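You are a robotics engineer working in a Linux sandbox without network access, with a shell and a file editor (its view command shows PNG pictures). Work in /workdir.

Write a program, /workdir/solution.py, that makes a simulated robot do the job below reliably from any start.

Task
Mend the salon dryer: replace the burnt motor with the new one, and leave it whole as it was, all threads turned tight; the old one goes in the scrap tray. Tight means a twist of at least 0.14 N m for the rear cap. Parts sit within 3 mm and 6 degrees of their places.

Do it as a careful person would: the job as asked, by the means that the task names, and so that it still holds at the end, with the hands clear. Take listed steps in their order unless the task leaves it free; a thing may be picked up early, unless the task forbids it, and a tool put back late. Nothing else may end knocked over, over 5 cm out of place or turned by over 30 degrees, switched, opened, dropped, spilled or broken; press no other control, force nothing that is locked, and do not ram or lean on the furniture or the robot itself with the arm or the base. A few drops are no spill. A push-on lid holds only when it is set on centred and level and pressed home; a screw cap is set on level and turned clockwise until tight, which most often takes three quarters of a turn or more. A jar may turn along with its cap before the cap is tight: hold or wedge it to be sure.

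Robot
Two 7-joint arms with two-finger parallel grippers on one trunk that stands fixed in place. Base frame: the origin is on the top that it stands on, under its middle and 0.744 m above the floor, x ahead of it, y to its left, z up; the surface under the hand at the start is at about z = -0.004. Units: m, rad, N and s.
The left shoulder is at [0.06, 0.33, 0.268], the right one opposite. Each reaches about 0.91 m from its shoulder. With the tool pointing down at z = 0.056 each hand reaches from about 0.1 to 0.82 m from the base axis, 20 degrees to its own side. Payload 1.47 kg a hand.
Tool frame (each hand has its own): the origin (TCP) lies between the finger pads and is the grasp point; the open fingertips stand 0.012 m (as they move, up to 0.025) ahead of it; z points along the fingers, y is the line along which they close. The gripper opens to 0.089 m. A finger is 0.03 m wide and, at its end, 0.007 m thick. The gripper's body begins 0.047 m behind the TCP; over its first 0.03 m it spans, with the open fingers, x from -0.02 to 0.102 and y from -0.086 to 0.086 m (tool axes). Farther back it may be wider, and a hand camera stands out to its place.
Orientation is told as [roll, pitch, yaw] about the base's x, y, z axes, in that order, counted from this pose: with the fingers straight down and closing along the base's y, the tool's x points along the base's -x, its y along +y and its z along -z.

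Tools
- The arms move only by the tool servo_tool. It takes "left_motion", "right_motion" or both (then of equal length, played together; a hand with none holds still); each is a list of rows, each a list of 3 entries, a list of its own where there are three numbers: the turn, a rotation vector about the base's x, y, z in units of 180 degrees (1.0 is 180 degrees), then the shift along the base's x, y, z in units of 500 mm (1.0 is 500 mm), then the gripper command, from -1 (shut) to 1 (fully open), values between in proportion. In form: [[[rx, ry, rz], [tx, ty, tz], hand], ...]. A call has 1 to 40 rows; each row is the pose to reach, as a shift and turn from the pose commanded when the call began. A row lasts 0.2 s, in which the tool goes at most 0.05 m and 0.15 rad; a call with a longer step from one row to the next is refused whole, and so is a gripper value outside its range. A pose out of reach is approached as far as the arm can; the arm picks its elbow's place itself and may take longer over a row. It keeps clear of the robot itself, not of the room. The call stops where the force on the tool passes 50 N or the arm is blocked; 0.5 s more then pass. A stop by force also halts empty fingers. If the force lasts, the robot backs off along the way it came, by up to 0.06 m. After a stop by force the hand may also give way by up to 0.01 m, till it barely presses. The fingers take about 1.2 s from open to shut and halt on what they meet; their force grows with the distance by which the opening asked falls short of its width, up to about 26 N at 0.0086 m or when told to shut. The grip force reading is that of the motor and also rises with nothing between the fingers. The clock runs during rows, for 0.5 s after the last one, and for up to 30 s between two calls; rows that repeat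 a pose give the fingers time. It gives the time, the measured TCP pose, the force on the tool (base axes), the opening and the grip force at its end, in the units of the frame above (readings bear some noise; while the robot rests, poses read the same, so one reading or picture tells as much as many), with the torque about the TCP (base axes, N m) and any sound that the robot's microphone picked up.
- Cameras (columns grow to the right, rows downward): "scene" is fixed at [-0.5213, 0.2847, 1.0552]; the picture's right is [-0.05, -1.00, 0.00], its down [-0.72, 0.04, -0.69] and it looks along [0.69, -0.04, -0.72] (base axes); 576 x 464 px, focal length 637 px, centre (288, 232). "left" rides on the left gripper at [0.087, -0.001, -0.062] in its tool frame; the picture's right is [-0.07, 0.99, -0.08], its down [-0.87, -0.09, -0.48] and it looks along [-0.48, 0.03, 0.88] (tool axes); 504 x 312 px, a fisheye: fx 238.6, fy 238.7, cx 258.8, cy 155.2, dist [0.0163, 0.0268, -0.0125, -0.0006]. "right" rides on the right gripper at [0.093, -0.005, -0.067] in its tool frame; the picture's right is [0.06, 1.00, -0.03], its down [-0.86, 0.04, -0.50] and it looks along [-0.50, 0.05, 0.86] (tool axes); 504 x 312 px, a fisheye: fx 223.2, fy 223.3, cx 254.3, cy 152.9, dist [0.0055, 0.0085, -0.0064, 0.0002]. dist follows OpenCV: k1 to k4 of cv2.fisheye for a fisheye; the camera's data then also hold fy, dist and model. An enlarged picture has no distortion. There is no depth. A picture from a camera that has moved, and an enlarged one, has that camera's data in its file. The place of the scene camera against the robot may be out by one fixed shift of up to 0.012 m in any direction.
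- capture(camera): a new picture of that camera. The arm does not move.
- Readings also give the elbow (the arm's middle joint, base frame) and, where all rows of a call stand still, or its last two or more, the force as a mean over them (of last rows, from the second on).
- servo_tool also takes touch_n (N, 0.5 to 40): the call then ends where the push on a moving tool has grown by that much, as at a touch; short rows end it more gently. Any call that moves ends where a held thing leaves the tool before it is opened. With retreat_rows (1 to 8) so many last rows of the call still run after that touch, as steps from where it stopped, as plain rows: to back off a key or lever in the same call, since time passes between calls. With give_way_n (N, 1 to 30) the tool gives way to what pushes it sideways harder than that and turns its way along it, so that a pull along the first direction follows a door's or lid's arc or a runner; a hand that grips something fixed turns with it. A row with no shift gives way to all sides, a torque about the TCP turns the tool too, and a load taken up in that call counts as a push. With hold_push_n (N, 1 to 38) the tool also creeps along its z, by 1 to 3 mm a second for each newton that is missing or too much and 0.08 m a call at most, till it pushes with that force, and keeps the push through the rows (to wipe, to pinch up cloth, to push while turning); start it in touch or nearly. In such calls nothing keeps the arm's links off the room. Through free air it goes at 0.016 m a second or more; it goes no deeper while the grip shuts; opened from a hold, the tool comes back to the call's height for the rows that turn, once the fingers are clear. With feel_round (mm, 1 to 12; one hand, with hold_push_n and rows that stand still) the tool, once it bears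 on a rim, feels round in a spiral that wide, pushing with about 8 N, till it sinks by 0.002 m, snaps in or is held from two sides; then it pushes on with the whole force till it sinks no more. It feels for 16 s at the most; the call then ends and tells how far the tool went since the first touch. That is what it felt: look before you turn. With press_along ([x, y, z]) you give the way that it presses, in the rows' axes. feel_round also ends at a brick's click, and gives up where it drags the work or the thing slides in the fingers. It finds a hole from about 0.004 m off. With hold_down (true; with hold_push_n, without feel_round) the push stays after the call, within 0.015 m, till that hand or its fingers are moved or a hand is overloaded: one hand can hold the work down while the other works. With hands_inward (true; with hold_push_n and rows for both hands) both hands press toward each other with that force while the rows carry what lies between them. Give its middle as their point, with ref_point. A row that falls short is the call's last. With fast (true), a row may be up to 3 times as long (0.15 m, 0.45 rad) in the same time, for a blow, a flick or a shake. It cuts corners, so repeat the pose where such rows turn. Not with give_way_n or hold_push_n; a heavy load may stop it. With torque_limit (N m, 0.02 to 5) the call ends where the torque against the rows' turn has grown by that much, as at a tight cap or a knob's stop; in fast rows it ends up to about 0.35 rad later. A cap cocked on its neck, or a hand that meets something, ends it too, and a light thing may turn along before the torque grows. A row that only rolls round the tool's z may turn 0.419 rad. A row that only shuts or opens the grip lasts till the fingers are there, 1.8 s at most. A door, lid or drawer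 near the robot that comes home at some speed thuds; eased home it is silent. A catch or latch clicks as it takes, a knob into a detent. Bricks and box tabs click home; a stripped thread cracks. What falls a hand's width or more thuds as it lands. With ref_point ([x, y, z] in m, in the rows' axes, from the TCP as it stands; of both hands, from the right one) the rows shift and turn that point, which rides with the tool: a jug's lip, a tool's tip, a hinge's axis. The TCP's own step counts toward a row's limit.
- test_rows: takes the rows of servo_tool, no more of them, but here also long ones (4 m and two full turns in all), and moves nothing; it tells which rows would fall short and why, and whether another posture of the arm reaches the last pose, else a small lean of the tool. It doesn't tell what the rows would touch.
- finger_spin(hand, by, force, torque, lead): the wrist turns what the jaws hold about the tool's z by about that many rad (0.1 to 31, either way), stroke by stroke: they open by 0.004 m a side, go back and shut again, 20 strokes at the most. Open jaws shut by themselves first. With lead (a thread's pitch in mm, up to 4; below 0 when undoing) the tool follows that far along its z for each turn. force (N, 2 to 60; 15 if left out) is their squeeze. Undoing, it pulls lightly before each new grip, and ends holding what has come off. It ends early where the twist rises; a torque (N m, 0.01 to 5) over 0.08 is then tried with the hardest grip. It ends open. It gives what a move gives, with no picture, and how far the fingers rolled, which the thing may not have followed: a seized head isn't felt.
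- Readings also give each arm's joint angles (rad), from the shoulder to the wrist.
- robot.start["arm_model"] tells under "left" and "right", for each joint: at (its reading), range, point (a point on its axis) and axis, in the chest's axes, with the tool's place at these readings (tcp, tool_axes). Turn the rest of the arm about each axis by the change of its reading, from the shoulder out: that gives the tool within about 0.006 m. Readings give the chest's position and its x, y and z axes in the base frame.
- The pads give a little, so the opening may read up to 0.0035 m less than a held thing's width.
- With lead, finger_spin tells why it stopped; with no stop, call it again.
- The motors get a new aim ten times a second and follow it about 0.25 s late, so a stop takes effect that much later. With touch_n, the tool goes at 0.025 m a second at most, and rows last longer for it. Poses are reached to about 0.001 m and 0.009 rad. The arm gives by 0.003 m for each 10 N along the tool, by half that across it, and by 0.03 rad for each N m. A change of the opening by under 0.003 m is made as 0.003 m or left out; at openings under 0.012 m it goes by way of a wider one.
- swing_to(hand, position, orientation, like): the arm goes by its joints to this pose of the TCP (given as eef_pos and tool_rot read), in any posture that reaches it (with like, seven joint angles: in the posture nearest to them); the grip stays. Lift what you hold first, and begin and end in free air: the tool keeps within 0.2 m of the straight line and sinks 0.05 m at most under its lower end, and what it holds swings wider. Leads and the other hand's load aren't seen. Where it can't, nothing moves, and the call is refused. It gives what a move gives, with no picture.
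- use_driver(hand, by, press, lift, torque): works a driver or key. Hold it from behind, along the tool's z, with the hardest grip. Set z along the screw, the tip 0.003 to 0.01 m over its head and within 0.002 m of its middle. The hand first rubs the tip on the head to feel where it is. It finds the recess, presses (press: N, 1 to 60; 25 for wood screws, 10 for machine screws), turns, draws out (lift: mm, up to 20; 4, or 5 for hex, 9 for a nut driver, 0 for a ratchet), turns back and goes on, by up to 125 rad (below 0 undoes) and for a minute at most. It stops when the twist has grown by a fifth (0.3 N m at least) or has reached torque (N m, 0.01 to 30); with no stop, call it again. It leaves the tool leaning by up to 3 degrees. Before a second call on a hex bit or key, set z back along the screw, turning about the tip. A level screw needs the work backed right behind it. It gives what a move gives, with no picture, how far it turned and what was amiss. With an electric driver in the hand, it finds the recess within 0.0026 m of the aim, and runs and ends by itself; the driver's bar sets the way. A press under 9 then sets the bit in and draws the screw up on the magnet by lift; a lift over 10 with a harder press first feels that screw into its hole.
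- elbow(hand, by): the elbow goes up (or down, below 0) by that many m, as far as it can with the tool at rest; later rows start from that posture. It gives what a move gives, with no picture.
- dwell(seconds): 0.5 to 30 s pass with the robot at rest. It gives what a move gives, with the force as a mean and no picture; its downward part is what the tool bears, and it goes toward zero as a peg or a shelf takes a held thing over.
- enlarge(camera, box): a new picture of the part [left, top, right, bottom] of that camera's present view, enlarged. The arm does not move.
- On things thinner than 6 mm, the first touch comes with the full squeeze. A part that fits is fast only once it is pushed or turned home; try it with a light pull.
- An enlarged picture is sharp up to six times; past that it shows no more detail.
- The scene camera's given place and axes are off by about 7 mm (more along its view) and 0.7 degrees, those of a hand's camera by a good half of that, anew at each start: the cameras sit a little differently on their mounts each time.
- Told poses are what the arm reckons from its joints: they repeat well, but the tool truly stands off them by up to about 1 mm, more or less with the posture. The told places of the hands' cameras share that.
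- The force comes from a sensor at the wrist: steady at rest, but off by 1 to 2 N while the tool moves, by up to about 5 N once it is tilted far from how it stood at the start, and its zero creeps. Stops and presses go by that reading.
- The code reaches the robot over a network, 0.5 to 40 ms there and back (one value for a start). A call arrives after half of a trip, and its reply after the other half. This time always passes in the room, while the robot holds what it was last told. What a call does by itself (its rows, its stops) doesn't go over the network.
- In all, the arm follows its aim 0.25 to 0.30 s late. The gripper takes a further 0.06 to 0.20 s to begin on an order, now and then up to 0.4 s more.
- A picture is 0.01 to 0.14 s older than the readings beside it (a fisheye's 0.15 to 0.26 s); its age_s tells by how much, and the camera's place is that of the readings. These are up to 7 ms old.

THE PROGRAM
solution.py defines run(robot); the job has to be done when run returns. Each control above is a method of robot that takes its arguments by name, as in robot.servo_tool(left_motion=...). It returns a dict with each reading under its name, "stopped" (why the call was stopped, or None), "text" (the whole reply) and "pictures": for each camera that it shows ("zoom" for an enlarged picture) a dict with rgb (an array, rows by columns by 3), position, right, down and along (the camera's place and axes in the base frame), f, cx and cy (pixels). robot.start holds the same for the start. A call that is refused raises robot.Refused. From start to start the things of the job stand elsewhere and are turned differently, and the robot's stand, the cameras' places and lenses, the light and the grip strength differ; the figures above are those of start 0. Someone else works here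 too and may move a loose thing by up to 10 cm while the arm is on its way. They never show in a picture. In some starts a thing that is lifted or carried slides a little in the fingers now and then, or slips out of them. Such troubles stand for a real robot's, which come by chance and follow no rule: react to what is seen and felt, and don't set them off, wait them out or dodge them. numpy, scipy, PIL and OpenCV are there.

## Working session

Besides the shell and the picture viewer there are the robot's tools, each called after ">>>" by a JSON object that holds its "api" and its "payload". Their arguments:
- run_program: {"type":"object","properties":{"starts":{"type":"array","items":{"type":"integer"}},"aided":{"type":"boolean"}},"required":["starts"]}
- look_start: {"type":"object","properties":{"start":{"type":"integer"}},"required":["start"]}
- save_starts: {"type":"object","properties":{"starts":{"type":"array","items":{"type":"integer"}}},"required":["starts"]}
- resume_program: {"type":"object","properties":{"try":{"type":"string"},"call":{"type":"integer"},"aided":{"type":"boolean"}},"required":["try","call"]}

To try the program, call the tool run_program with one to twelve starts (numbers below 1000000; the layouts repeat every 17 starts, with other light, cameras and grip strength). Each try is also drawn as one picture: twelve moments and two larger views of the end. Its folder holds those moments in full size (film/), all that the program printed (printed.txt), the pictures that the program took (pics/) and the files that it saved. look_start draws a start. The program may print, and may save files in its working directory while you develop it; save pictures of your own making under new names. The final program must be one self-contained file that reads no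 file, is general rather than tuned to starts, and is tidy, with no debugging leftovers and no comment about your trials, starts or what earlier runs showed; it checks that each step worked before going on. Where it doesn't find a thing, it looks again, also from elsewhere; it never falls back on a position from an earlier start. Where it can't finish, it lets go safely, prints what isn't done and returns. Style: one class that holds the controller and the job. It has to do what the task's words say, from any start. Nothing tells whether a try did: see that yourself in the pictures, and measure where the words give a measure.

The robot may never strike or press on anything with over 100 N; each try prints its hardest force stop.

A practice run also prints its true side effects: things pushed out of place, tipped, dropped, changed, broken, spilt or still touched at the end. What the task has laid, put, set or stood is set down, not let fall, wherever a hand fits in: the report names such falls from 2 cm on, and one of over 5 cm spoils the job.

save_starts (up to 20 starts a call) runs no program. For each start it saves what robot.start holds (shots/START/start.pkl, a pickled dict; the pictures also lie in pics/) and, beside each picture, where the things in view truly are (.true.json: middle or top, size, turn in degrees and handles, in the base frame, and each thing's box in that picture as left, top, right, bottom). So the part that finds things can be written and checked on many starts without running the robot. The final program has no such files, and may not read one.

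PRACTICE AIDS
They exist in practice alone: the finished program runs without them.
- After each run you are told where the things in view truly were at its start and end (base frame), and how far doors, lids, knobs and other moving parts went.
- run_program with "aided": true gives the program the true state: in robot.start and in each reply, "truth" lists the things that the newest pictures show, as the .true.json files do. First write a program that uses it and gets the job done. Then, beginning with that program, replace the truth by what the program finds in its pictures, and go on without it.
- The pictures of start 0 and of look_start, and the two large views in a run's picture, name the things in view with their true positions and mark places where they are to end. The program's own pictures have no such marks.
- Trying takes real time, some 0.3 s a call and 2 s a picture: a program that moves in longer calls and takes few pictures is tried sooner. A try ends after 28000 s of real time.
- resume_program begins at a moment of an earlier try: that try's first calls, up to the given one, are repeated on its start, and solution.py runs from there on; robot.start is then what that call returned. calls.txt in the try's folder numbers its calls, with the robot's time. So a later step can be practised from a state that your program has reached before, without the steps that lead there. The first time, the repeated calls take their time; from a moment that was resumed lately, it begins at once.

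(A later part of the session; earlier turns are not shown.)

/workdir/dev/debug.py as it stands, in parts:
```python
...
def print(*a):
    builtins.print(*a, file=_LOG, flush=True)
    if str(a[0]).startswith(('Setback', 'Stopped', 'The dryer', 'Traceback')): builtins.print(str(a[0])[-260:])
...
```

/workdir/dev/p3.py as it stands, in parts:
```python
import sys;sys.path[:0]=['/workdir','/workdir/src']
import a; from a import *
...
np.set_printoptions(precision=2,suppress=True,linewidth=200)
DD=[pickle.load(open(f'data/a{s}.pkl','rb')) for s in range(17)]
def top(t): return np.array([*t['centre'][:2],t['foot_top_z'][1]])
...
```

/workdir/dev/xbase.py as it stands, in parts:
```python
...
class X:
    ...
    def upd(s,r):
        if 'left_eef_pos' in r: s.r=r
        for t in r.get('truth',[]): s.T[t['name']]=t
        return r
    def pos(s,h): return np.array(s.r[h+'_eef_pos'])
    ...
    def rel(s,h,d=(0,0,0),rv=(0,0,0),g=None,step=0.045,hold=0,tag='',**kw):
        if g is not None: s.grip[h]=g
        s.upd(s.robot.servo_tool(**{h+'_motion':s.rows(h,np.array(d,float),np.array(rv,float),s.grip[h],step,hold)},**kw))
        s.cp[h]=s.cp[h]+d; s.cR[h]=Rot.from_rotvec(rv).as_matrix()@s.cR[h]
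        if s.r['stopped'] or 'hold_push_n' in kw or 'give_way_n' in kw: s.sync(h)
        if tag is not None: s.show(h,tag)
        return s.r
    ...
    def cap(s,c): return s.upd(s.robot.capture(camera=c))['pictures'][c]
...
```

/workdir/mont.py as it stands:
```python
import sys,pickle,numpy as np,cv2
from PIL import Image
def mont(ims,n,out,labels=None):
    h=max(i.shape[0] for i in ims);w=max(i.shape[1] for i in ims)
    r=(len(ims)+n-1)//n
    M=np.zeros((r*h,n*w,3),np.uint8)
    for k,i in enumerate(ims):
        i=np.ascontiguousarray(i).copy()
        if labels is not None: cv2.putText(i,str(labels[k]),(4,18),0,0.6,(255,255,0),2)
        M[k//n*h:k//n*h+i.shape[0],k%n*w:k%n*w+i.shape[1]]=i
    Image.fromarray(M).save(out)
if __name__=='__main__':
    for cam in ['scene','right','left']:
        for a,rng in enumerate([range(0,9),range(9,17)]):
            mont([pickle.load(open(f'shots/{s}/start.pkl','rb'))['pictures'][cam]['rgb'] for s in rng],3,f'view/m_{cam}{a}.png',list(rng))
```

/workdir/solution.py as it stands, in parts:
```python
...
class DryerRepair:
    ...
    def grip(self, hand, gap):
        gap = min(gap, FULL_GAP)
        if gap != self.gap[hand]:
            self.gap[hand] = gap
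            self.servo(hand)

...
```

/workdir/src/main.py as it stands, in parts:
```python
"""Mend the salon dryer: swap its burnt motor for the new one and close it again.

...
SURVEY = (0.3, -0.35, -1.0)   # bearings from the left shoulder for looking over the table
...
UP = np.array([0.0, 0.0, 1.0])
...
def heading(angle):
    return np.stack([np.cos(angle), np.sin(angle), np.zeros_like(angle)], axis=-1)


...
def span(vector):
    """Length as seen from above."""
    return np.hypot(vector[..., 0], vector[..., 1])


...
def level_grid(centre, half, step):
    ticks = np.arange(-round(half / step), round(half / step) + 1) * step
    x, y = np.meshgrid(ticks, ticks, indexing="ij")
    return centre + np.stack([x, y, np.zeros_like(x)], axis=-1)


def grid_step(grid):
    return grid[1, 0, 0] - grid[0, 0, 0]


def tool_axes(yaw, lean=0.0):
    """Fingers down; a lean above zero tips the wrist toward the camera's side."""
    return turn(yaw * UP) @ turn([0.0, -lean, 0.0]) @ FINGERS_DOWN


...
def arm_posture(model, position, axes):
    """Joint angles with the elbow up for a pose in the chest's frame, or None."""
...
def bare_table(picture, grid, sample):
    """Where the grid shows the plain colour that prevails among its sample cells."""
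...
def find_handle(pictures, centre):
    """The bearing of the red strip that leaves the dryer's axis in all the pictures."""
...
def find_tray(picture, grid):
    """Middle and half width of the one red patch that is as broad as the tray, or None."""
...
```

```bash
cd /workdir; echo == 2; tail -22 runs/019_start2/log.txt | cut -c1-200; echo == 9; tail -14 runs/019_start9/log.txt | cut -c1-200; echo == 13; sed -n 5,22p runs/019_start13/log.txt | grep -v '^  [0-9]' | cut -c1-200; echo == 0; grep -B14 "does not sit" runs/019_start0/log.txt | cut -c1-200; grep CALIB runs/019*/log.txt
```

```text
== 2
  79 163.2 r hold_dryer<pull_out<remove_filter p[310.4  95.7  98.8] r[0.457, -0.002, -0.395] F[-2.1, -3.3, 10.1] Tz-0.02 g0.0
  80 166.0 l swing<go_over<top_on_dryer p[323.  180.3 217.3] r[-0.002, 0.002, -1.697] F[-0.5, -0.1, 0.0] Tz0.0 g0.0729
  81 168.1 l move_clear<top_on_dryer<pull_out p[322.8 179.6 179.5] r[-0.002, 0.002, -1.698] F[-0.3, -0.3, -0.5] Tz0.0 g0.0729
  82 169.8 l grip<feel_top<top_on_dryer p[322.6 179.6 179.7] r[-0.001, 0.002, -1.691] F[-0.2, -0.6, -0.8] Tz0.0 g0.0
  83 173.5 l lower<feel_top<top_on_dryer p[323.  179.2 154.3] r[-0.001, 0.002, -1.691] F[-0.5, -0.3, 0.2] Tz-0.01 g0.0 TOUCH
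  84 174.3 l top_on_dryer<pull_out<remove_filter p[322.1 179.4 166.6] r[-0.001, 0.002, -1.691] F[-0.1, -0.2, -0.2] Tz-0.01 g0.0
FELT lint filter [0.3229 0.1795 0.1303] [0.3229 0.1795 0.1299] TRUE [0.323, 0.18, 0.12] top 0.131 tilt 0 yaw -93.0
  85 176.1 l grip<open_round<grasp p[322.2 179.4 166.6] r[-0.001, 0.002, -1.691] F[-0.2, -0.1, -0.2] Tz-0.01 g0.0633
   open lint filter TRUE [0.323, 0.18, 0.12] top 0.131 tilt 0 yaw -93.0
  86 177.9 l move_clear<grasp<pull_out p[322.3 179.6 135.1] r[-0.001, 0.002, -1.691] F[-0.1, -0.3, 0.0] Tz0.0 g0.0633
  87 179.8 l grip<squeeze<grasp p[322.8 179.6 135.5] r[-0.001, 0.002, -1.691] F[0.0, -0.3, 0.1] Tz-0.01 g0.0471
  88 184.4 l pull_out<remove_filter<attempt p[322.9 179.3 176.2] r[0.0, 0.002, -1.691] F[-0.2, -0.2, -1.1] Tz-0.01 g0.0471
  89 185.4 l rise<pull_out<remove_filter p[322.5 179.4 217.5] r[0.0, 0.002, -1.691] F[-0.2, -0.4, -1.3] Tz-0.01 g0.0471
  90 187.7 l swing<go_over<reach_for p[375.3 408.5 217.1] r[-0.001, 0.0, -2.297] F[-0.1, -0.3, -1.3] Tz0.0 g0.0471
REACH [0.3749 0.4083 0.0221] [0.6 0. ]
  94 196.4 l move_clear<put_down<put_aside p[375.5 408.7  52.3] r[0.0, 0.0, -2.297] F[-0.3, -0.6, 0.4] Tz0.01 g0.0471 TOUCH
Setback: the left hand met something
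  95 198.1 l rise<go_over<reach_for p[374.4 408.2 217.4] r[0.0, 0.0, -2.295] F[-0.4, -0.5, -0.8] Tz-0.02 g0.0471
  96 199.5 l swing<go_over<reach_for p[475.3 400.3 217.5] r[0.001, 0.0, -2.972] F[-0.8, 0.0, -1.1] Tz-0.01 g0.0471
REACH [0.4749 0.4003 0.0221] [0. 0.]
  100 208.1 l move_clear<put_down<put_aside p[475.2 400.3  52.1] r[-0.001, 0.003, -2.974] F[-0.3, -0.5, 0.0] Tz0.0 g0.0471 TOUCH
Stopped: the left hand met something. Not done: take off the lint filter; put the burnt motor in the scrap tray; fit the new motor; fit the lint filter; screw the rear cap tight.
== 9
  82 173.7 l lower<feel_top<top_on_dryer p[313.2 144.6 154.8] r[-0.005, 0.002, -1.621] F[0.0, -0.2, 0.8] Tz-0.01 g0.0 TOUCH
  83 174.4 l top_on_dryer<pull_out<remove_filter p[312.8 145.1 167.1] r[-0.002, 0.0, -1.621] F[-0.2, -0.1, 0.0] Tz-0.01 g0.0
FELT lint filter [0.3128 0.1445 0.1308] [0.3128 0.1445 0.1299] TRUE [0.313, 0.145, 0.12] top 0.13 tilt 0 yaw -96.0
  84 176.1 l grip<open_round<grasp p[312.8 145.  167.1] r[-0.002, 0.0, -1.621] F[-0.2, -0.1, -0.2] Tz-0.01 g0.0624
   open lint filter TRUE [0.313, 0.145, 0.12] top 0.13 tilt 0 yaw -96.0
  85 177.9 l move_clear<grasp<pull_out p[312.8 144.6 135.9] r[-0.002, 0.0, -1.621] F[-0.4, 0.1, 0.4] Tz-0.01 g0.0624
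  86 179.7 l grip<squeeze<grasp p[313.3 144.6 136.1] r[0.0, 0.0, -1.621] F[0.3, 0.1, 0.1] Tz0.04 g0.0473
  87 184.5 l pull_out<remove_filter<attempt p[312.7 144.6 175.9] r[0.0, 0.0, -1.621] F[-0.1, 0.2, -0.9] Tz0.0 g0.0473
  88 185.5 l rise<pull_out<remove_filter p[312.1 144.7 217. ] r[-0.002, 0.0, -1.621] F[-0.1, 0.0, -1.2] Tz0.0 g0.0473
  89 187.3 l swing<go_over<reach_for p[347.  417.  217.4] r[0.0, -0.005, -1.651] F[-0.2, 0.1, -0.6] Tz-0.01 g0.0473
REACH [0.3467 0.4163 0.0222] [1.2 0. ]
  93 195.9 l move_clear<put_down<put_aside p[347.2 416.6  52.1] r[-0.002, -0.005, -1.651] F[-0.3, -0.1, 0.6] Tz0.0 g0.0473 TOUCH
Setback: the left hand met something
Stopped: the left hand finds no way down to the table there. Not done: take off the lint filter; put the burnt motor in the scrap tray; fit the new motor; fit the lint filter; screw the rear cap tight
== 13
SIGHT rear cap [0.3269 0.1283 0.1367] -> [0.3228 0.1205 0.1367] TRUE [0.324, 0.128, 0.108] top 0.125 tilt 0 yaw 32.0
CALIB [0.3238 0.1282 0.1254] [ 0.0063 -0.0031 -0.     -0.0026  0.0003 -0.0014] TRUE [0.324, 0.128, 0.108] top 0.125 tilt 0 yaw 32.0
Setback: the left hand finds no way down to the table there
Setback: the left hand finds no way down to the table there
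Setback: the left hand finds no way down to the table there
Setback: the left hand finds no way down to the table there
== 0
PICKED lint filter [0.0002 0.     0.0047] 0.0 0.01860042112782139 [0.3845 0.293  0.2124] TRUE [0.384, 0.293, 0.201] top 0.212 tilt 0 yaw -153.0
  185 325.3 l swing<go_over<insert p[246.2 110.5 215.7] r[-0.003, 0.0, -2.307] F[0.0, 0.3, 0.2] Tz0.0 g0.0468
INHAND lint filter [ 0.0014 -0.0002  0.0044] 0.009 [0.2475 0.1119 0.2114] TRUE [0.247, 0.111, 0.2] top 0.211 tilt 0 yaw -133.0
  188 329.4 l move_clear<insert<fit p[245.8 110.1 155.5] r[0.002, -0.007, -2.307] F[0.0, 0.1, 0.2] Tz0.01 g0.0468
  189 332.9 l lower<insert<fit p[246.3 109.3 133.7] r[0.002, -0.005, -2.307] F[0.0, 0.5, 1.2] Tz0.0 g0.0468 TOUCH
  190 334.1 l grip<open_round<insert p[245.8 109.6 133.7] r[0.002, -0.007, -2.307] F[-0.1, 0.1, 0.4] Tz0.01 g0.0626
   open lint filter TRUE [0.246, 0.109, 0.118] top 0.129 tilt 0 yaw -133.0
  191 335.0 l insert<fit<fit_filter p[245.  110.1 187.6] r[0.004, -0.007, -2.307] F[-0.1, 0.0, 0.2] Tz0.0 g0.0626
  192 335.7 l swing<fit<fit_filter p[246.7 110.9 187.6] r[-0.003, 0.0, -2.308] F[0.1, -0.1, 0.4] Tz0.01 g0.0626
  193 337.1 l grip<fit<fit_filter p[246.6 110.9 187.4] r[-0.005, 0.0, -2.308] F[-0.1, 0.1, 0.4] Tz0.0 g0.032
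  194 342.0 l lower<fit<fit_filter p[247.5 110.4 153.1] r[-0.005, 0.0, -2.308] F[0.5, 0.2, 1.0] Tz0.01 g0.032 TOUCH
  195 342.8 l fit<fit_filter<attempt p[246.8 111.1 177.8] r[0.002, 0.0, -2.307] F[0.0, 0.1, 0.2] Tz0.0 g0.032
SIGHT lint filter [0.2467 0.1107 0.1278] -> [0.2459 0.1087 0.1278] TRUE [0.246, 0.109, 0.118] top 0.128 tilt 0 yaw -133.0
  198 344.6 l rise<fit<fit_filter p[246.2 111.4 215.8] r[0.003, 0.0, -2.307] F[-0.1, 0.0, 0.5] Tz-0.01 g0.032
Setback: the lint filter does not sit in its place
runs/019_start0/log.txt:CALIB [0.2467 0.1107 0.1346] [-0.0001  0.0007  0.      0.0015  0.     -0.0041] TRUE [0.247, 0.111, 0.116] top 0.135 tilt 0 yaw -46.0
runs/019_start1/log.txt:CALIB [0.3137 0.2501 0.1298] [-0.001  -0.004   0.     -0.0012 -0.0007  0.0023] TRUE [0.313, 0.25, 0.112] top 0.129 tilt 0 yaw 6.0
runs/019_start13/log.txt:CALIB [0.3238 0.1282 0.1254] [ 0.0063 -0.0031 -0.     -0.0026  0.0003 -0.0014] TRUE [0.324, 0.128, 0.108] top 0.125 tilt 0 yaw 32.0
runs/019_start2/log.txt:CALIB [0.3229 0.1795 0.1367] [-0.0068  0.0007 -0.0001  0.0042 -0.0014  0.0087] TRUE [0.322, 0.18, 0.118] top 0.137 tilt 0 yaw -94.0
runs/019_start4/log.txt:CALIB [0.3474 0.2139 0.1288] [-0.001  -0.0028  0.      0.     -0.0039 -0.0009] TRUE [0.347, 0.214, 0.11] top 0.128 tilt 0 yaw 43.0
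runs/019_start5/log.txt:CALIB [0.2918 0.1403 0.1344] [-0.0001 -0.0039  0.     -0.0002 -0.0039 -0.0005] TRUE [0.292, 0.141, 0.116] top 0.134 tilt 0 yaw -12.0
runs/019_start6/log.txt:CALIB [0.3224 0.1608 0.1227] [-0.004   0.0059  0.      0.0012  0.001  -0.0013] TRUE [0.323, 0.16, 0.106] top 0.123 tilt 0 yaw -129.0
runs/019_start9/log.txt:CALIB [0.3128 0.1445 0.1367] [-0.0042  0.0012  0.0001  0.0003  0.0015 -0.0042] TRUE [0.313, 0.145, 0.118] top 0.137 tilt 0 yaw -96.0
```

```bash
cd /workdir && echo == 4; grep -B4 -A12 "^Setback" runs/019_start4/log.txt | cut -c1-170; echo == 6; grep -E "PICKED|INHAND|Setb|open new" runs/019_start6/log.txt | cut -c1-200; echo; grep -hE "PICKED|INHAND" runs/019_start[045]/log.txt | cut -c1-200
cat > show.py <<'E'
import sys,glob
from mont import *
ims=[];L=[]
for spec in sys.argv[2:]:
    run,sel=spec.split(':',1)
    P=pickle.load(open(sorted(glob.glob(f'runs/*{run}'))[-1]+'/pics.pkl','rb'))
    for i,p in enumerate(P):
        who=' '.join(p['who']);n=p['n'];N=len(P)
        if eval(sel): ims.append(cv2.resize(p['pic']['rgb'],None,fx=float(sys.argv[1]),fy=float(sys.argv[1]),interpolation=cv2.INTER_AREA));L.append(f'{run[-4:]} {n}')
mont(ims,min(len(ims),int(3.3/float(sys.argv[1]))),'view/a.png',L)
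E
python show.py 0.8 "start6:'look_in_hand' in who" "start1:'scrap_old' in who and i<N-4"
```

```text
== 4
   open new motor TRUE [0.186, 0.085, 0.014] top 0.035 tilt 0 yaw 172.0
  155 280.2 l move_clear<grasp<pick_up p[186.4  85.1  45.1] r[-0.002, 0.0, 2.049] F[0.3, 0.0, -0.2] Tz0.0 g0.0524
  156 281.6 l grip<squeeze<grasp p[186.2  85.4  44.8] r[-0.002, 0.0, 2.049] F[0.6, 0.4, -0.2] Tz0.0 g0.036
  159 284.1 l rise<pick_up<fit p[186.5  85.6 209.7] r[0.0, 0.005, 2.049] F[0.4, 0.1, -0.3] Tz0.0 g0.0 stopped in row 5 (left hand): the held thing left the tool; the comm
Setback: stopped in row 5 (left hand): the held thing left the tool; the commanded pose is now the measured one
  160 285.7 l grip<open_round<pick_up p[186.7  85.2 209.8] r[0.0, 0.004, 2.049] F[0.4, 0.3, -0.6] Tz0.0 g0.0528
   open new motor TRUE [0.191, 0.098, 0.014] top 0.035 tilt 0 yaw -179.0
  161 286.6 l swing<go_over<reach_for p[186.7  85.1 212.2] r[-0.002, 0.004, 2.049] F[0.3, 0.3, -0.5] Tz-0.01 g0.0528
REACH [0.1867 0.0848 0.045 ] [0. 0.]
SIGHT new motor [0.1867 0.0848 0.036 ] -> [0.1918 0.097  0.036 ] TRUE [0.191, 0.098, 0.014] top 0.035 tilt 0 yaw -179.0
  165 288.8 l swing<go_over<reach_for p[192.3  97.1 212. ] r[0.0, 0.006, 2.088] F[0.3, 0.0, -0.5] Tz-0.01 g0.0528
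REACH [0.1918 0.097  0.045 ] [0. 0.]
SIGHT new motor [0.1918 0.097  0.036 ] -> [0.1917 0.0971 0.036 ] TRUE [0.191, 0.098, 0.014] top 0.035 tilt 0 yaw -179.0
  169 295.7 l move_clear<pick_up<fit p[191.1  97.3  85.8] r[-0.002, 0.004, 2.088] F[0.7, 0.3, -0.3] Tz0.0 g0.0528
SIGHT new motor [0.1917 0.0971 0.036 ] -> [0.1915 0.0973 0.036 ] TRUE [0.191, 0.098, 0.014] top 0.035 tilt 0 yaw -179.0
   open new motor TRUE [0.191, 0.098, 0.014] top 0.035 tilt 0 yaw -179.0
  172 299.0 l move_clear<grasp<pick_up p[190.9  97.5  45.1] r[-0.002, 0.002, 2.088] F[0.3, 0.5, -0.2] Tz-0.01 g0.0528
== 6
   open new motor TRUE [0.036, 0.107, 0.012] top 0.033 tilt 0 yaw 162.0
   open new motor TRUE [0.036, 0.107, 0.012] top 0.033 tilt 0 yaw 162.0
PICKED new motor [0.0019 0.     0.0108] 0.15 0.016335639031578503 [0.0362 0.108  0.199 ] TRUE [0.036, 0.108, 0.17] top 0.192 tilt 1 yaw 163.0
INHAND new motor [ 0.0046 -0.0002  0.0208] -1.737 [0.3249 0.1642 0.1893] TRUE [0.327, 0.165, 0.17] top 0.195 tilt 7 yaw -75.0
Setback: the new motor does not show clearly in the fingers
   open new motor TRUE [0.409, 0.366, 0.012] top 0.033 tilt 0 yaw -73.0
   open new motor TRUE [0.409, 0.366, 0.012] top 0.033 tilt 0 yaw -73.0
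   open new motor TRUE [0.409, 0.366, 0.012] top 0.033 tilt 0 yaw -73.0
PICKED new motor [-0.0001  0.      0.009 ] 0.0 0.016271949539958364 [0.4077 0.3658 0.2012] TRUE [0.408, 0.366, 0.175] top 0.197 tilt 1 yaw -73.0
INHAND new motor [-0.0001 -0.0003  0.0141] -0.012 [0.3221 0.1606 0.1963] TRUE [0.322, 0.16, 0.176] top 0.197 tilt 1 yaw -30.0
   open new motor TRUE [0.324, 0.16, 0.09] top 0.112 tilt 0 yaw -30.0
PICKED lint filter [0.0004 0.     0.0052] 0.0 0.018386466971798313 [0.5076 0.2568 0.2049] TRUE [0.508, 0.257, 0.195] top 0.205 tilt 0 yaw 175.0
INHAND lint filter [ 0.0007 -0.0001  0.0055] -0.003 [0.3226 0.1612 0.2052] TRUE [0.323, 0.161, 0.195] top 0.206 tilt 1 yaw -127.0
PICKED rear cap [ 0.0004 -0.     -0.0023] 0.0 0.006384262093948394 [0.4075 0.2649 0.2128] TRUE [0.408, 0.265, 0.2] top 0.217 tilt 0 yaw -128.0
INHAND rear cap [-0.0001 -0.0004 -0.006 ] -0.014 [0.3218 0.1612 0.2163] TRUE [0.323, 0.161, 0.199] top 0.217 tilt 0 yaw -80.0

PICKED new motor [0.     0.     0.0093] 0.0 0.01644723055154897 [0.3216 0.0597 0.2067] TRUE [0.321, 0.06, 0.184] top 0.207 tilt 0 yaw -73.0
INHAND new motor [ 0.0013 -0.      0.0086] 0.008 [0.2474 0.1117 0.2075] TRUE [0.246, 0.11, 0.184] top 0.207 tilt 0 yaw -25.0
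INHAND new motor [0.0015 0.0002 0.0086] -0.012 [0.2472 0.1106 0.1681] TRUE [0.246, 0.109, 0.145] top 0.168 tilt 2 yaw -25.0
INHAND new motor [ 0.0014 -0.0002  0.0086] -0.011 [0.2468 0.1111 0.1683] TRUE [0.246, 0.109, 0.145] top 0.168 tilt 0 yaw -25.0
INHAND new motor [ 0.0015 -0.0001  0.0089] -0.037 [0.2457 0.109  0.1681] TRUE [0.244, 0.107, 0.145] top 0.168 tilt 2 yaw -25.0
PICKED lint filter [0.0002 0.     0.0047] 0.0 0.01860042112782139 [0.3845 0.293  0.2124] TRUE [0.384, 0.293, 0.201] top 0.212 tilt 0 yaw -153.0
INHAND lint filter [ 0.0014 -0.0002  0.0044] 0.009 [0.2475 0.1119 0.2114] TRUE [0.247, 0.111, 0.2] top 0.211 tilt 0 yaw -133.0
PICKED new motor [ 0.0004 -0.      0.0091] 0.0 0.01674512544385512 [0.1915 0.0974 0.2029] TRUE [0.191, 0.098, 0.181] top 0.203 tilt 0 yaw -179.0
INHAND new motor [ 0.0004 -0.0004  0.0086] -0.002 [0.3469 0.2147 0.203 ] TRUE [0.347, 0.214, 0.18] top 0.202 tilt 0 yaw -29.0
PICKED lint filter [-0.0001  0.      0.0051] 0.0 0.01904214312296676 [0.4828 0.3767 0.2071] TRUE [0.483, 0.377, 0.196] top 0.207 tilt 0 yaw -174.0
INHAND lint filter [ 0.     -0.0002  0.0041] 0.004 [0.3471 0.214  0.2082] TRUE [0.347, 0.214, 0.197] top 0.207 tilt 0 yaw -95.0
PICKED rear cap [-0.0003 -0.     -0.0019] 0.0 0.006494093315416017 [0.3859 0.344  0.214 ] TRUE [0.386, 0.344, 0.195] top 0.213 tilt 0 yaw 44.0
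INHAND rear cap [-0.0007  0.0003 -0.0019] -0.009 [0.3477 0.2131 0.2136] TRUE [0.348, 0.214, 0.195] top 0.213 tilt 0 yaw 120.0
PICKED new motor [0.0018 0.     0.0107] 0.15 0.016749690103205508 [0.0767 0.1341 0.2046] TRUE [0.076, 0.136, 0.181] top 0.204 tilt 0 yaw -68.0
INHAND new motor [0.0019 0.     0.0107] 0.147 [0.2932 0.1415 0.2048] TRUE [0.294, 0.143, 0.182] top 0.208 tilt 8 yaw 68.0
PICKED lint filter [ 0.0001 -0.      0.0053] 0.0 0.01909605368706204 [0.4281 0.3212 0.2101] TRUE [0.428, 0.321, 0.199] top 0.21 tilt 0 yaw -167.0
INHAND lint filter [ 0.0009 -0.0003  0.0043] 0.006 [0.2922 0.1414 0.2116] TRUE [0.292, 0.141, 0.2] top 0.21 tilt 0 yaw -137.0
PICKED rear cap [ 0.0003  0.     -0.0023] 0.0 0.0066240595469362834 [0.3951 0.2236 0.2173] TRUE [0.395, 0.224, 0.198] top 0.217 tilt 0 yaw -23.0
INHAND rear cap [-0.0001 -0.     -0.0018] -0.013 [0.2915 0.14   0.2175] TRUE [0.292, 0.14, 0.199] top 0.218 tilt 0 yaw 48.0
```

View /workdir/view/a.png

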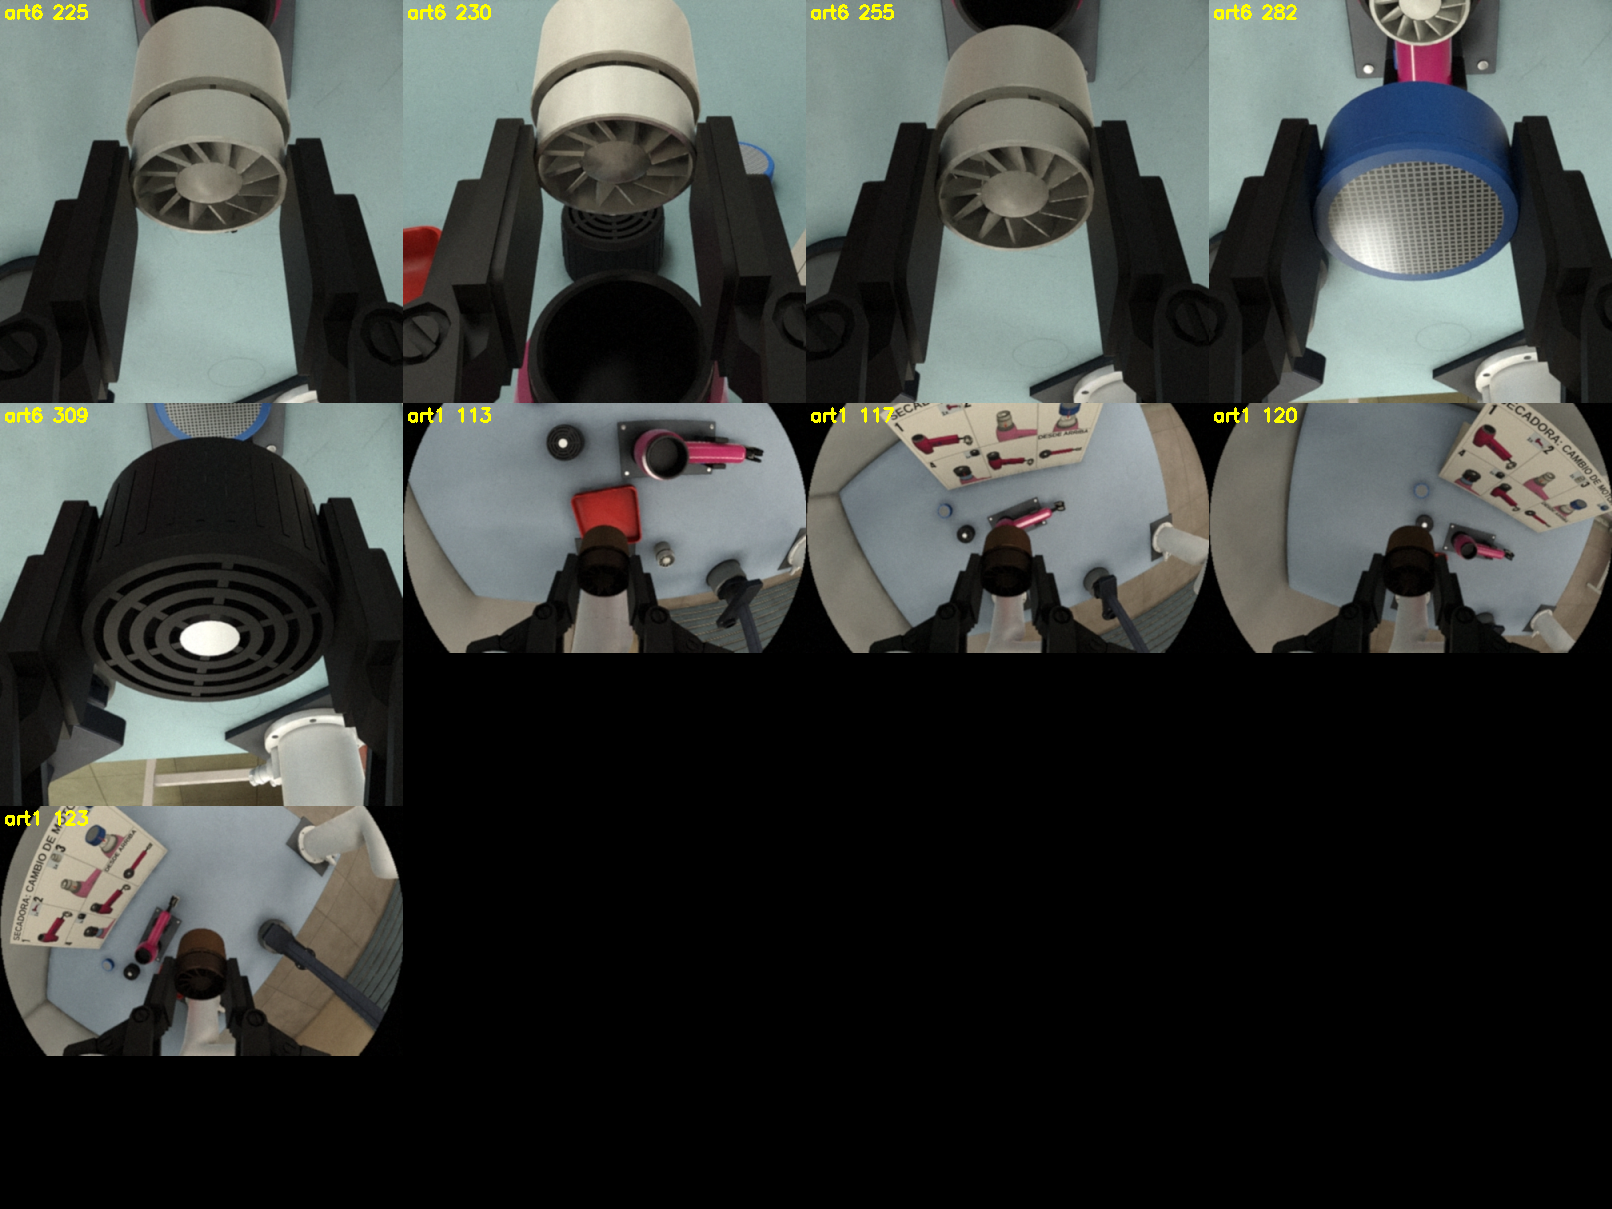

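```bash
cd /workdir && cat > dev/p4.py <<'E'
import sys;sys.path[:0]=['/workdir','/workdir/src']
from main import *
from mont import *
ims=[]
for s in range(17):
    D=pickle.load(open(f'data/a{s}.pkl','rb'));T=D[-1]['T']
    pictures=[d['pic'] for d in D if d['tag']=='survey']
    M=level_grid(np.array([.06,.33,0])+0.25*heading(-.35),0.56,0.004)
    middle = span(M - M.mean(axis=(0, 1)) + 0.08 * heading(SURVEY[1])) < 0.25
    bare = np.sum([bare_table(picture, M, middle) for picture in pictures], axis=0)
    patches, _ = ndimage.label(ndimage.binary_opening(bare > 0, iterations=2))
    table = patches == 1 + np.bincount(patches[middle], minlength=2)[1:].argmax()
    cells = 0.09 / grid_step(M)
    bench = ndimage.distance_transform_edt(ndimage.distance_transform_edt(~table) <= cells) > cells
    free = table & (bare > 1)
    c=np.array([*T['rear cap']['centre'][:2],0.055])
    h=find_handle(pictures,c)
    print(s,round(np.degrees(h)),T['salon dryer']['yaw'],[None if t is None else (np.round((t[0]-T['scrap tray']['centre'])[:2]*1000).tolist(),round(float(t[1])*2000-T['scrap tray']['size'][0]*1000)) for t in [find_tray(p,level_grid(M.mean(axis=(0,1))+0.017*UP,0.45,0.002)) for p in pictures]])
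    ims.append((np.dstack([free,bench,table])*255).astype(np.uint8)[::-1,::-1])
mont(ims,6,'view/a.png',range(17))
E
python dev/p4.py; grep -c . runs/019_start13/log.txt; tail -8 runs/019_start13/log.txt | cut -c1-200
```

```text
0 -132 -133.0 [([4.0, 2.0], -2), ([6.0, -4.0], -1), ([4.0, -10.0], -3)]
1 -84 -86.0 [([6.0, 1.0], -2), ([3.0, -5.0], 1), ([1.0, -9.0], 2)]
2 -96 -94.0 [([-7.0, -3.0], 3), ([-7.0, 3.0], 3), ([-1.0, 13.0], 6)]
3 -125 -128.0 [([7.0, 3.0], -2), ([7.0, -3.0], -1), ([5.0, -7.0], 1)]
4 -89 -90.0 [([6.0, 0.0], -2), ([8.0, -8.0], -2), ([-16.0, -20.0], -19)]
5 -129 -131.0 [([5.0, -1.0], -1), ([3.0, -7.0], -1), ([1.0, -7.0], 1)]
6 -132 -129.0 [([-2.0, 7.0], -3), ([2.0, 4.0], -4), ([2.0, 0.0], -1)]
7 -131 -132.0 [([3.0, 2.0], -1), ([1.0, -4.0], -2), ([-6.0, -9.0], -1)]
8 -137 -133.0 [([-5.0, 10.0], -2), ([-0.0, 9.0], -1), ([2.0, 2.0], 0)]
9 -94 -96.0 [([6.0, 7.0], -2), ([6.0, 0.0], -2), ([4.0, -4.0], 1)]
10 -88 -86.0 [([3.0, -3.0], 1), ([-1.0, -8.0], 4), None]
11 -141 -142.0 [([4.0, 7.0], 0), ([4.0, 0.0], -2), ([2.0, -3.0], 1)]
12 -124 -130.0 [([11.0, -2.0], -2), ([3.0, -10.0], -3), ([-9.0, -14.0], -4)]
13 -133 -136.0 [([6.0, 1.0], -1), ([5.0, -5.0], -3), ([-1.0, -11.0], -2)]
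14 -135 -135.0 [([1.0, 7.0], 0), ([3.0, 5.0], -1), ([5.0, -2.0], 0)]
15 -135 -139.0 [([8.0, 4.0], -2), ([8.0, -6.0], -4), ([9.0, -25.0], -18)]
16 -86 -88.0 [([2.0, 6.0], -2), ([6.0, 2.0], -1), ([-2.0, -18.0], -22)]
24
  36 46.7 l rise<calibrate<survey p[323.1 120.4 220.4] r[0.0, 0.003, 2.468] F[0.3, 0.2, -0.1] Tz0.0 g0.0888
CALIB [0.3238 0.1282 0.1254] [ 0.0063 -0.0031 -0.     -0.0026  0.0003 -0.0014] TRUE [0.324, 0.128, 0.108] top 0.125 tilt 0 yaw 32.0
Setback: the left hand finds no way down to the table there
Setback: the left hand finds no way down to the table there
Setback: the left hand finds no way down to the table there
Setback: the left hand finds no way down to the table there
Setback: the left hand finds no way down to the table there
Stopped: the left hand finds no way down to the table there. Not done: measure the table; take off the rear cap; take off the lint filter; put the burnt motor in the scrap tray; fit the new motor; fit
```

View /workdir/view/a.png

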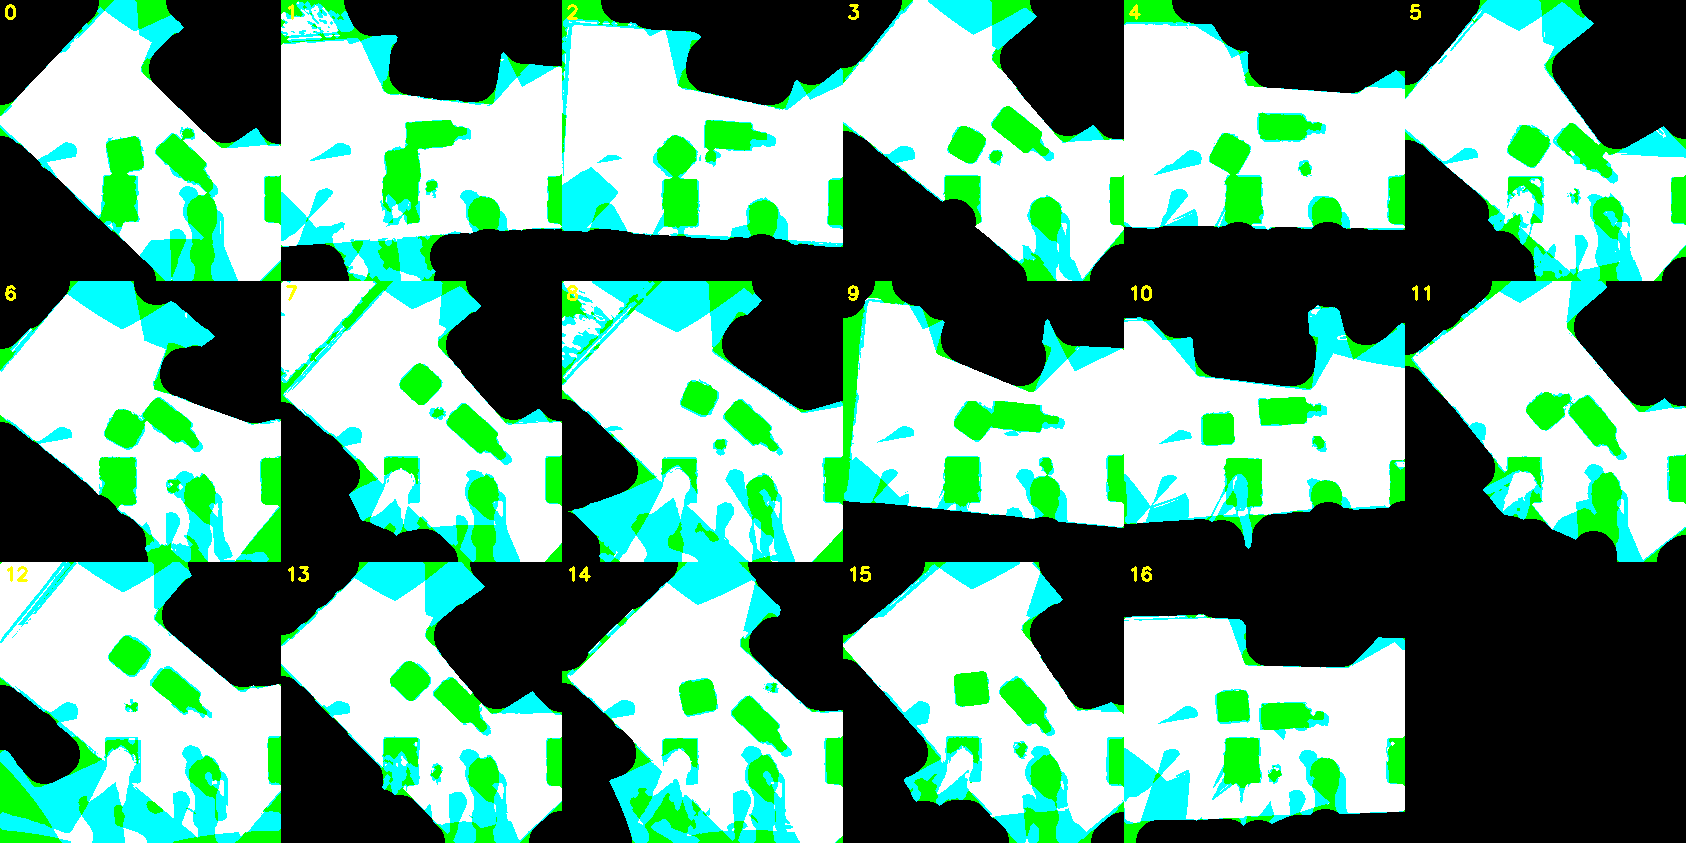

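```bash
cd /workdir && cat > /tmp/t.py <<'E'
import sys,pickle;sys.path[:0]=['/workdir','/workdir/src']
from main import *
np.set_printoptions(precision=2,suppress=True,linewidth=200)
m=pickle.load(open('shots/13/start.pkl','rb'))['arm_model']['left'];print(m['range']);m=dict(m,range=[[-9,9]]*7)
for z in (0.01,0.045,0.1,0.22):
  for lean in (0,0.15,0.3):
    print(z,lean,[(r,None if q is None else q[[1,3]].round(2).tolist()) for r in (0.12,0.135,0.15,0.176,0.2,0.23,0.26) for q in [arm_posture(m,np.array([0.06+r,0.33,z-0.268]),tool_axes(np.pi,lean))]])
E
python /tmp/t.py
```

```text
[[-3.05433, 3.05433], [-2.02458, 2.05949], [-3.05433, 3.05433], [-0.05236, 3.15905], [-3.05433, 3.05433], [-1.65806, 3.10669], [-3.05433, 3.05433]]
0.01 0 [(0.12, None), (0.135, [-1.04, 3.46]), (0.15, [-0.74, 3.38]), (0.176, [-0.49, 3.28]), (0.2, [-0.35, 3.19]), (0.23, [-0.22, 3.09]), (0.26, [-0.12, 2.99])]
0.01 0.15 [(0.12, [-0.76, 3.35]), (0.135, [-0.6, 3.29]), (0.15, [-0.49, 3.24]), (0.176, [-0.35, 3.15]), (0.2, [-0.25, 3.06]), (0.23, [-0.15, 2.96]), (0.26, [-0.06, 2.86])]
0.01 0.3 [(0.12, [-0.46, 3.21]), (0.135, [-0.38, 3.15]), (0.15, [-0.31, 3.1]), (0.176, [-0.21, 3.02]), (0.2, [-0.13, 2.93]), (0.23, [-0.04, 2.83]), (0.26, [0.04, 2.73])]
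0.045 0 [(0.12, None), (0.135, [-1.5, 3.43]), (0.15, [-1.15, 3.37]), (0.176, [-0.82, 3.27]), (0.2, [-0.62, 3.19]), (0.23, [-0.44, 3.08]), (0.26, [-0.31, 2.98])]
0.045 0.15 [(0.12, [-1.09, 3.33]), (0.135, [-0.91, 3.27]), (0.15, [-0.77, 3.22]), (0.176, [-0.58, 3.13]), (0.2, [-0.45, 3.05]), (0.23, [-0.32, 2.95]), (0.26, [-0.21, 2.85])]
0.045 0.3 [(0.12, [-0.72, 3.19]), (0.135, [-0.61, 3.14]), (0.15, [-0.53, 3.09]), (0.176, [-0.4, 3.0]), (0.2, [-0.3, 2.92]), (0.23, [-0.19, 2.82]), (0.26, [-0.09, 2.72])]
0.1 0 [(0.12, [-1.75, 3.32]), (0.135, [-1.55, 3.29]), (0.15, [-1.36, 3.25]), (0.176, [-1.09, 3.18]), (0.2, [-0.89, 3.11]), (0.23, [-0.7, 3.03]), (0.26, [-0.54, 2.94])]
0.1 0.15 [(0.12, [-1.29, 3.21]), (0.135, [-1.14, 3.17]), (0.15, [-1.01, 3.13]), (0.176, [-0.83, 3.06]), (0.2, [-0.68, 2.99]), (0.23, [-0.53, 2.9]), (0.26, [-0.4, 2.81])]
0.1 0.3 [(0.12, [-0.96, 3.1]), (0.135, [-0.85, 3.06]), (0.15, [-0.76, 3.02]), (0.176, [-0.61, 2.94]), (0.2, [-0.5, 2.87]), (0.23, [-0.37, 2.78]), (0.26, [-0.26, 2.68])]
0.22 0 [(0.12, [-1.47, 2.92]), (0.135, [-1.39, 2.91]), (0.15, [-1.31, 2.9]), (0.176, [-1.17, 2.86]), (0.2, [-1.04, 2.82]), (0.23, [-0.9, 2.76]), (0.26, [-0.76, 2.7])]
0.22 0.15 [(0.12, [-1.26, 2.86]), (0.135, [-1.18, 2.84]), (0.15, [-1.1, 2.82]), (0.176, [-0.98, 2.77]), (0.2, [-0.86, 2.72]), (0.23, [-0.73, 2.65]), (0.26, [-0.61, 2.58])]
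0.22 0.3 [(0.12, [-1.06, 2.79]), (0.135, [-0.99, 2.77]), (0.15, [-0.92, 2.74]), (0.176, [-0.8, 2.68]), (0.2, [-0.7, 2.63]), (0.23, [-0.57, 2.55]), (0.26, [-0.46, 2.47])]
```

```bash
cd /workdir && cat > dev/x4.py <<'E'
def run(robot):
    x=X(robot);h='left';x.grip[h]=-1;x.grip['right']=-1;x.cap(h);x.cap('scene')
    o=[]
    def sh(t): o.append(f"{t} z{x.pos(h)[2]*1000:.1f} F{x.r['left_ft_force']} T{x.r['left_ft_torque'][2]} f{x.T['lint filter']['centre'][2]} {x.T['lint filter']['yaw']} m{x.T.get('burnt motor',{}).get('centre',[0,0,0])[2]} {x.T.get('burnt motor',{}).get('yaw')}")
    for i in range(5): x.rel(h,(0,0,0.0015),hold=4,tag=None);x.cap(h) if i==4 else 0;sh('up')
    for i in range(3): x.rel(h,(0,0,0.001),(0,0,0.4*(-1)**i),hold=4,tag=None);sh('twist')
    x.rel(h,(0,0,-0.012),touch_n=12,tag=None);sh('down')
    for i in range(8): x.rel(h,(0,0,0.001),x.cR[h][:,0]*0.1*(-1)**i*(0.5 if i==0 else 1),hold=4,tag=None,ref_point=[0,0,-0.018]);sh('rock')
    open('log.txt','w').write('\n'.join(o))
E
cat dev/xbase.py dev/x4.py > solution.py; sed -n 86,88p runs/019_start2/calls.txt
```

```text
86 177.9 s servo_tool
87 179.8 s servo_tool
88 184.4 s servo_tool
```

>>> {"api": "resume_program", "payload": {"try": "019_start2", "call": 87, "aided": true}}

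```text
start 2: the program ran to its end; ended at 207 s after 20 calls; force stops 0; side effects: hd body is still touched; hd filter is still touched; picture: runs/020_start2/film.png
truly, at the start (base frame, m): new motor middle [0.233, 0.208, 0.02], turned -109.0 degrees; lint filter middle [0.322, 0.18, 0.12], turned -94.0 degrees; rear cap middle [0.322, 0.18, 0.118], turned -94.0 degrees; scrap top [0.24, 0.345, 0.001], turned -43.0 degrees; salon dryer middle [0.317, 0.099, 0.055], turned -94.0 degrees; leaflet middle [0.56, 0.102, 0.133], turned -102.0 degrees; scrap tray middle [0.24, 0.345, 0.011], turned -43.0 degrees
truly, at the end (base frame, m): new motor middle [0.233, 0.208, 0.02], turned -109.0 degrees; lint filter middle [0.323, 0.18, 0.126], turned -70.0 degrees; rear cap middle [0.376, 0.309, 0.016], turned -88.0 degrees; burnt motor middle [0.323, 0.18, 0.102], turned -70.0 degrees; scrap top [0.24, 0.345, 0.001], turned -43.0 degrees; salon dryer middle [0.318, 0.099, 0.055], turned -93.0 degrees; scrap tray middle [0.24, 0.345, 0.011], turned -43.0 degrees; leaflet middle [0.56, 0.102, 0.133], turned -102.0 degrees
```

```bash
cd /workdir && cat $(ls -d runs/* | tail -1)/log.txt
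```

```text
up z135.6 F[0.5, -0.7, -3.2] T0.0 f0.12 -93.0 m0 None
up z135.7 F[0.6, -1.3, -9.2] T0.03 f0.12 -93.0 m0 None
up z141.0 F[1.4, -1.4, 0.4] T-0.01 f0.125 -93.0 m0 None
up z140.8 F[-0.6, -0.1, -2.0] T0.0 f0.125 -93.0 m0 None
up z142.4 F[-0.7, 0.0, -1.9] T0.0 f0.127 -93.0 m0.106 -93.0
twist z144.0 F[-0.2, -0.9, -0.4] T0.02 f0.128 -70.0 m0.108 -70.0
twist z144.6 F[-0.5, 0.1, -1.9] T-0.01 f0.129 -93.0 m0.108 -93.0
twist z146.0 F[0.2, 0.1, -0.2] T0.02 f0.13 -70.0 m0.11 -70.0
down z136.1 F[-0.7, -1.3, 3.6] T0.0 f0.12 -71.0 m0.102 -70.0
rock z136.9 F[-1.8, -0.2, 4.3] T0.0 f0.121 -71.0 m0.103 -70.0
rock z136.6 F[-0.4, -1.0, 2.7] T0.01 f0.121 -70.0 m0.102 -70.0
rock z136.8 F[-0.5, 0.0, -1.1] T-0.02 f0.121 -70.0 m0.102 -70.0
rock z137.9 F[0.2, -0.3, -0.3] T0.0 f0.122 -70.0 m0.102 -70.0
rock z138.9 F[-0.4, 0.2, -0.2] T-0.01 f0.123 -70.0 m0.102 -70.0
rock z139.5 F[0.4, -0.1, 0.0] T0.0 f0.124 -70.0 m0.102 -70.0
rock z140.7 F[-0.5, -0.1, -0.2] T-0.02 f0.125 -70.0 m0.102 -70.0
rock z141.3 F[-0.7, -0.4, -0.7] T0.0 f0.126 -70.0 m0.102 -70.0
```

```bash
cd /workdir && cat > dev/x4.py <<'E'
def run(robot):
    x=X(robot);h='left';x.grip[h]=-1;x.grip['right']=-1;x.cap(h);x.cap('scene')
    o=[]
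    def sh(t): o.append(f"{t} z{x.pos(h)[2]*1000:.1f} F{x.r['left_ft_force']} T{x.r['left_ft_torque']} f{x.T['lint filter']['centre'][2]} {x.T['lint filter']['tilt']} m{x.T.get('burnt motor',{}).get('centre',[0,0,0])[2]} d{x.T['salon dryer']['tilt']}")
    for i in range(12): x.rel(h,(0,0,0.001),x.cR[h][:,0]*0.1*(-1)**i*(0.5 if i in (0,11) else 1),hold=1,tag=None,ref_point=[0,0,-0.018]);sh('rock')
    x.rel(h,(0,0,0.03),step=0.002,tag=None);x.cap(h);sh('out')
    for i in range(3): x.upd(robot.dwell(seconds=2));sh('w')
    open('log.txt','w').write('\n'.join(o)+'\n')
E
cat dev/xbase.py dev/x4.py > solution.py
```

```text
(no output)
```

>>> {"api": "resume_program", "payload": {"try": "019_start2", "call": 87, "aided": true}}

```text
start 2: the program ran to its end; ended at 203 s after 19 calls; force stops 0; side effects: hd body is still touched; hd filter is still touched; picture: runs/021_start2/film.png
truly, at the start (base frame, m): new motor middle [0.233, 0.208, 0.02], turned -109.0 degrees; lint filter middle [0.322, 0.18, 0.12], turned -94.0 degrees; rear cap middle [0.322, 0.18, 0.118], turned -94.0 degrees; scrap top [0.24, 0.345, 0.001], turned -43.0 degrees; salon dryer middle [0.317, 0.099, 0.055], turned -94.0 degrees; leaflet middle [0.56, 0.102, 0.133], turned -102.0 degrees; scrap tray middle [0.24, 0.345, 0.011], turned -43.0 degrees
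truly, at the end (base frame, m): new motor middle [0.233, 0.208, 0.02], turned -109.0 degrees; lint filter middle [0.323, 0.18, 0.151], turned -93.0 degrees; rear cap middle [0.376, 0.309, 0.016], turned -88.0 degrees; burnt motor middle [0.322, 0.18, 0.13], turned -93.0 degrees; scrap top [0.24, 0.345, 0.001], turned -43.0 degrees; salon dryer middle [0.318, 0.099, 0.055], turned -93.0 degrees; leaflet middle [0.56, 0.102, 0.133], turned -102.0 degrees; scrap tray middle [0.24, 0.345, 0.011], turned -43.0 degrees
```

>>> {"api": "resume_program", "payload": {"try": "019_start9", "call": 86, "aided": true}}

```text
start 9: the program ran to its end; ended at 203 s after 19 calls; force stops 0; side effects: hd body is still touched; hd filter is still touched; picture: runs/022_start9/film.png
truly, at the start (base frame, m): new motor middle [0.115, -0.006, 0.019], turned -85.0 degrees; lint filter middle [0.313, 0.145, 0.12], turned -96.0 degrees; rear cap middle [0.313, 0.145, 0.118], turned -96.0 degrees; scrap top [0.295, 0.278, 0.001], turned -126.0 degrees; salon dryer middle [0.304, 0.064, 0.055], turned -96.0 degrees; leaflet middle [0.574, 0.199, 0.126], turned -113.0 degrees; scrap tray middle [0.295, 0.278, 0.009], turned -126.0 degrees
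truly, at the end (base frame, m): new motor middle [0.115, -0.006, 0.019], turned -85.0 degrees; lint filter middle [0.313, 0.145, 0.161], turned -96.0 degrees; rear cap middle [0.432, 0.353, 0.015], turned -89.0 degrees; burnt motor middle [0.313, 0.145, 0.106], turned -96.0 degrees; scrap top [0.295, 0.278, 0.001], turned -126.0 degrees; salon dryer middle [0.304, 0.065, 0.055], turned -96.0 degrees; scrap tray middle [0.295, 0.278, 0.009], turned -126.0 degrees; leaflet middle [0.574, 0.199, 0.126], turned -113.0 degrees
```

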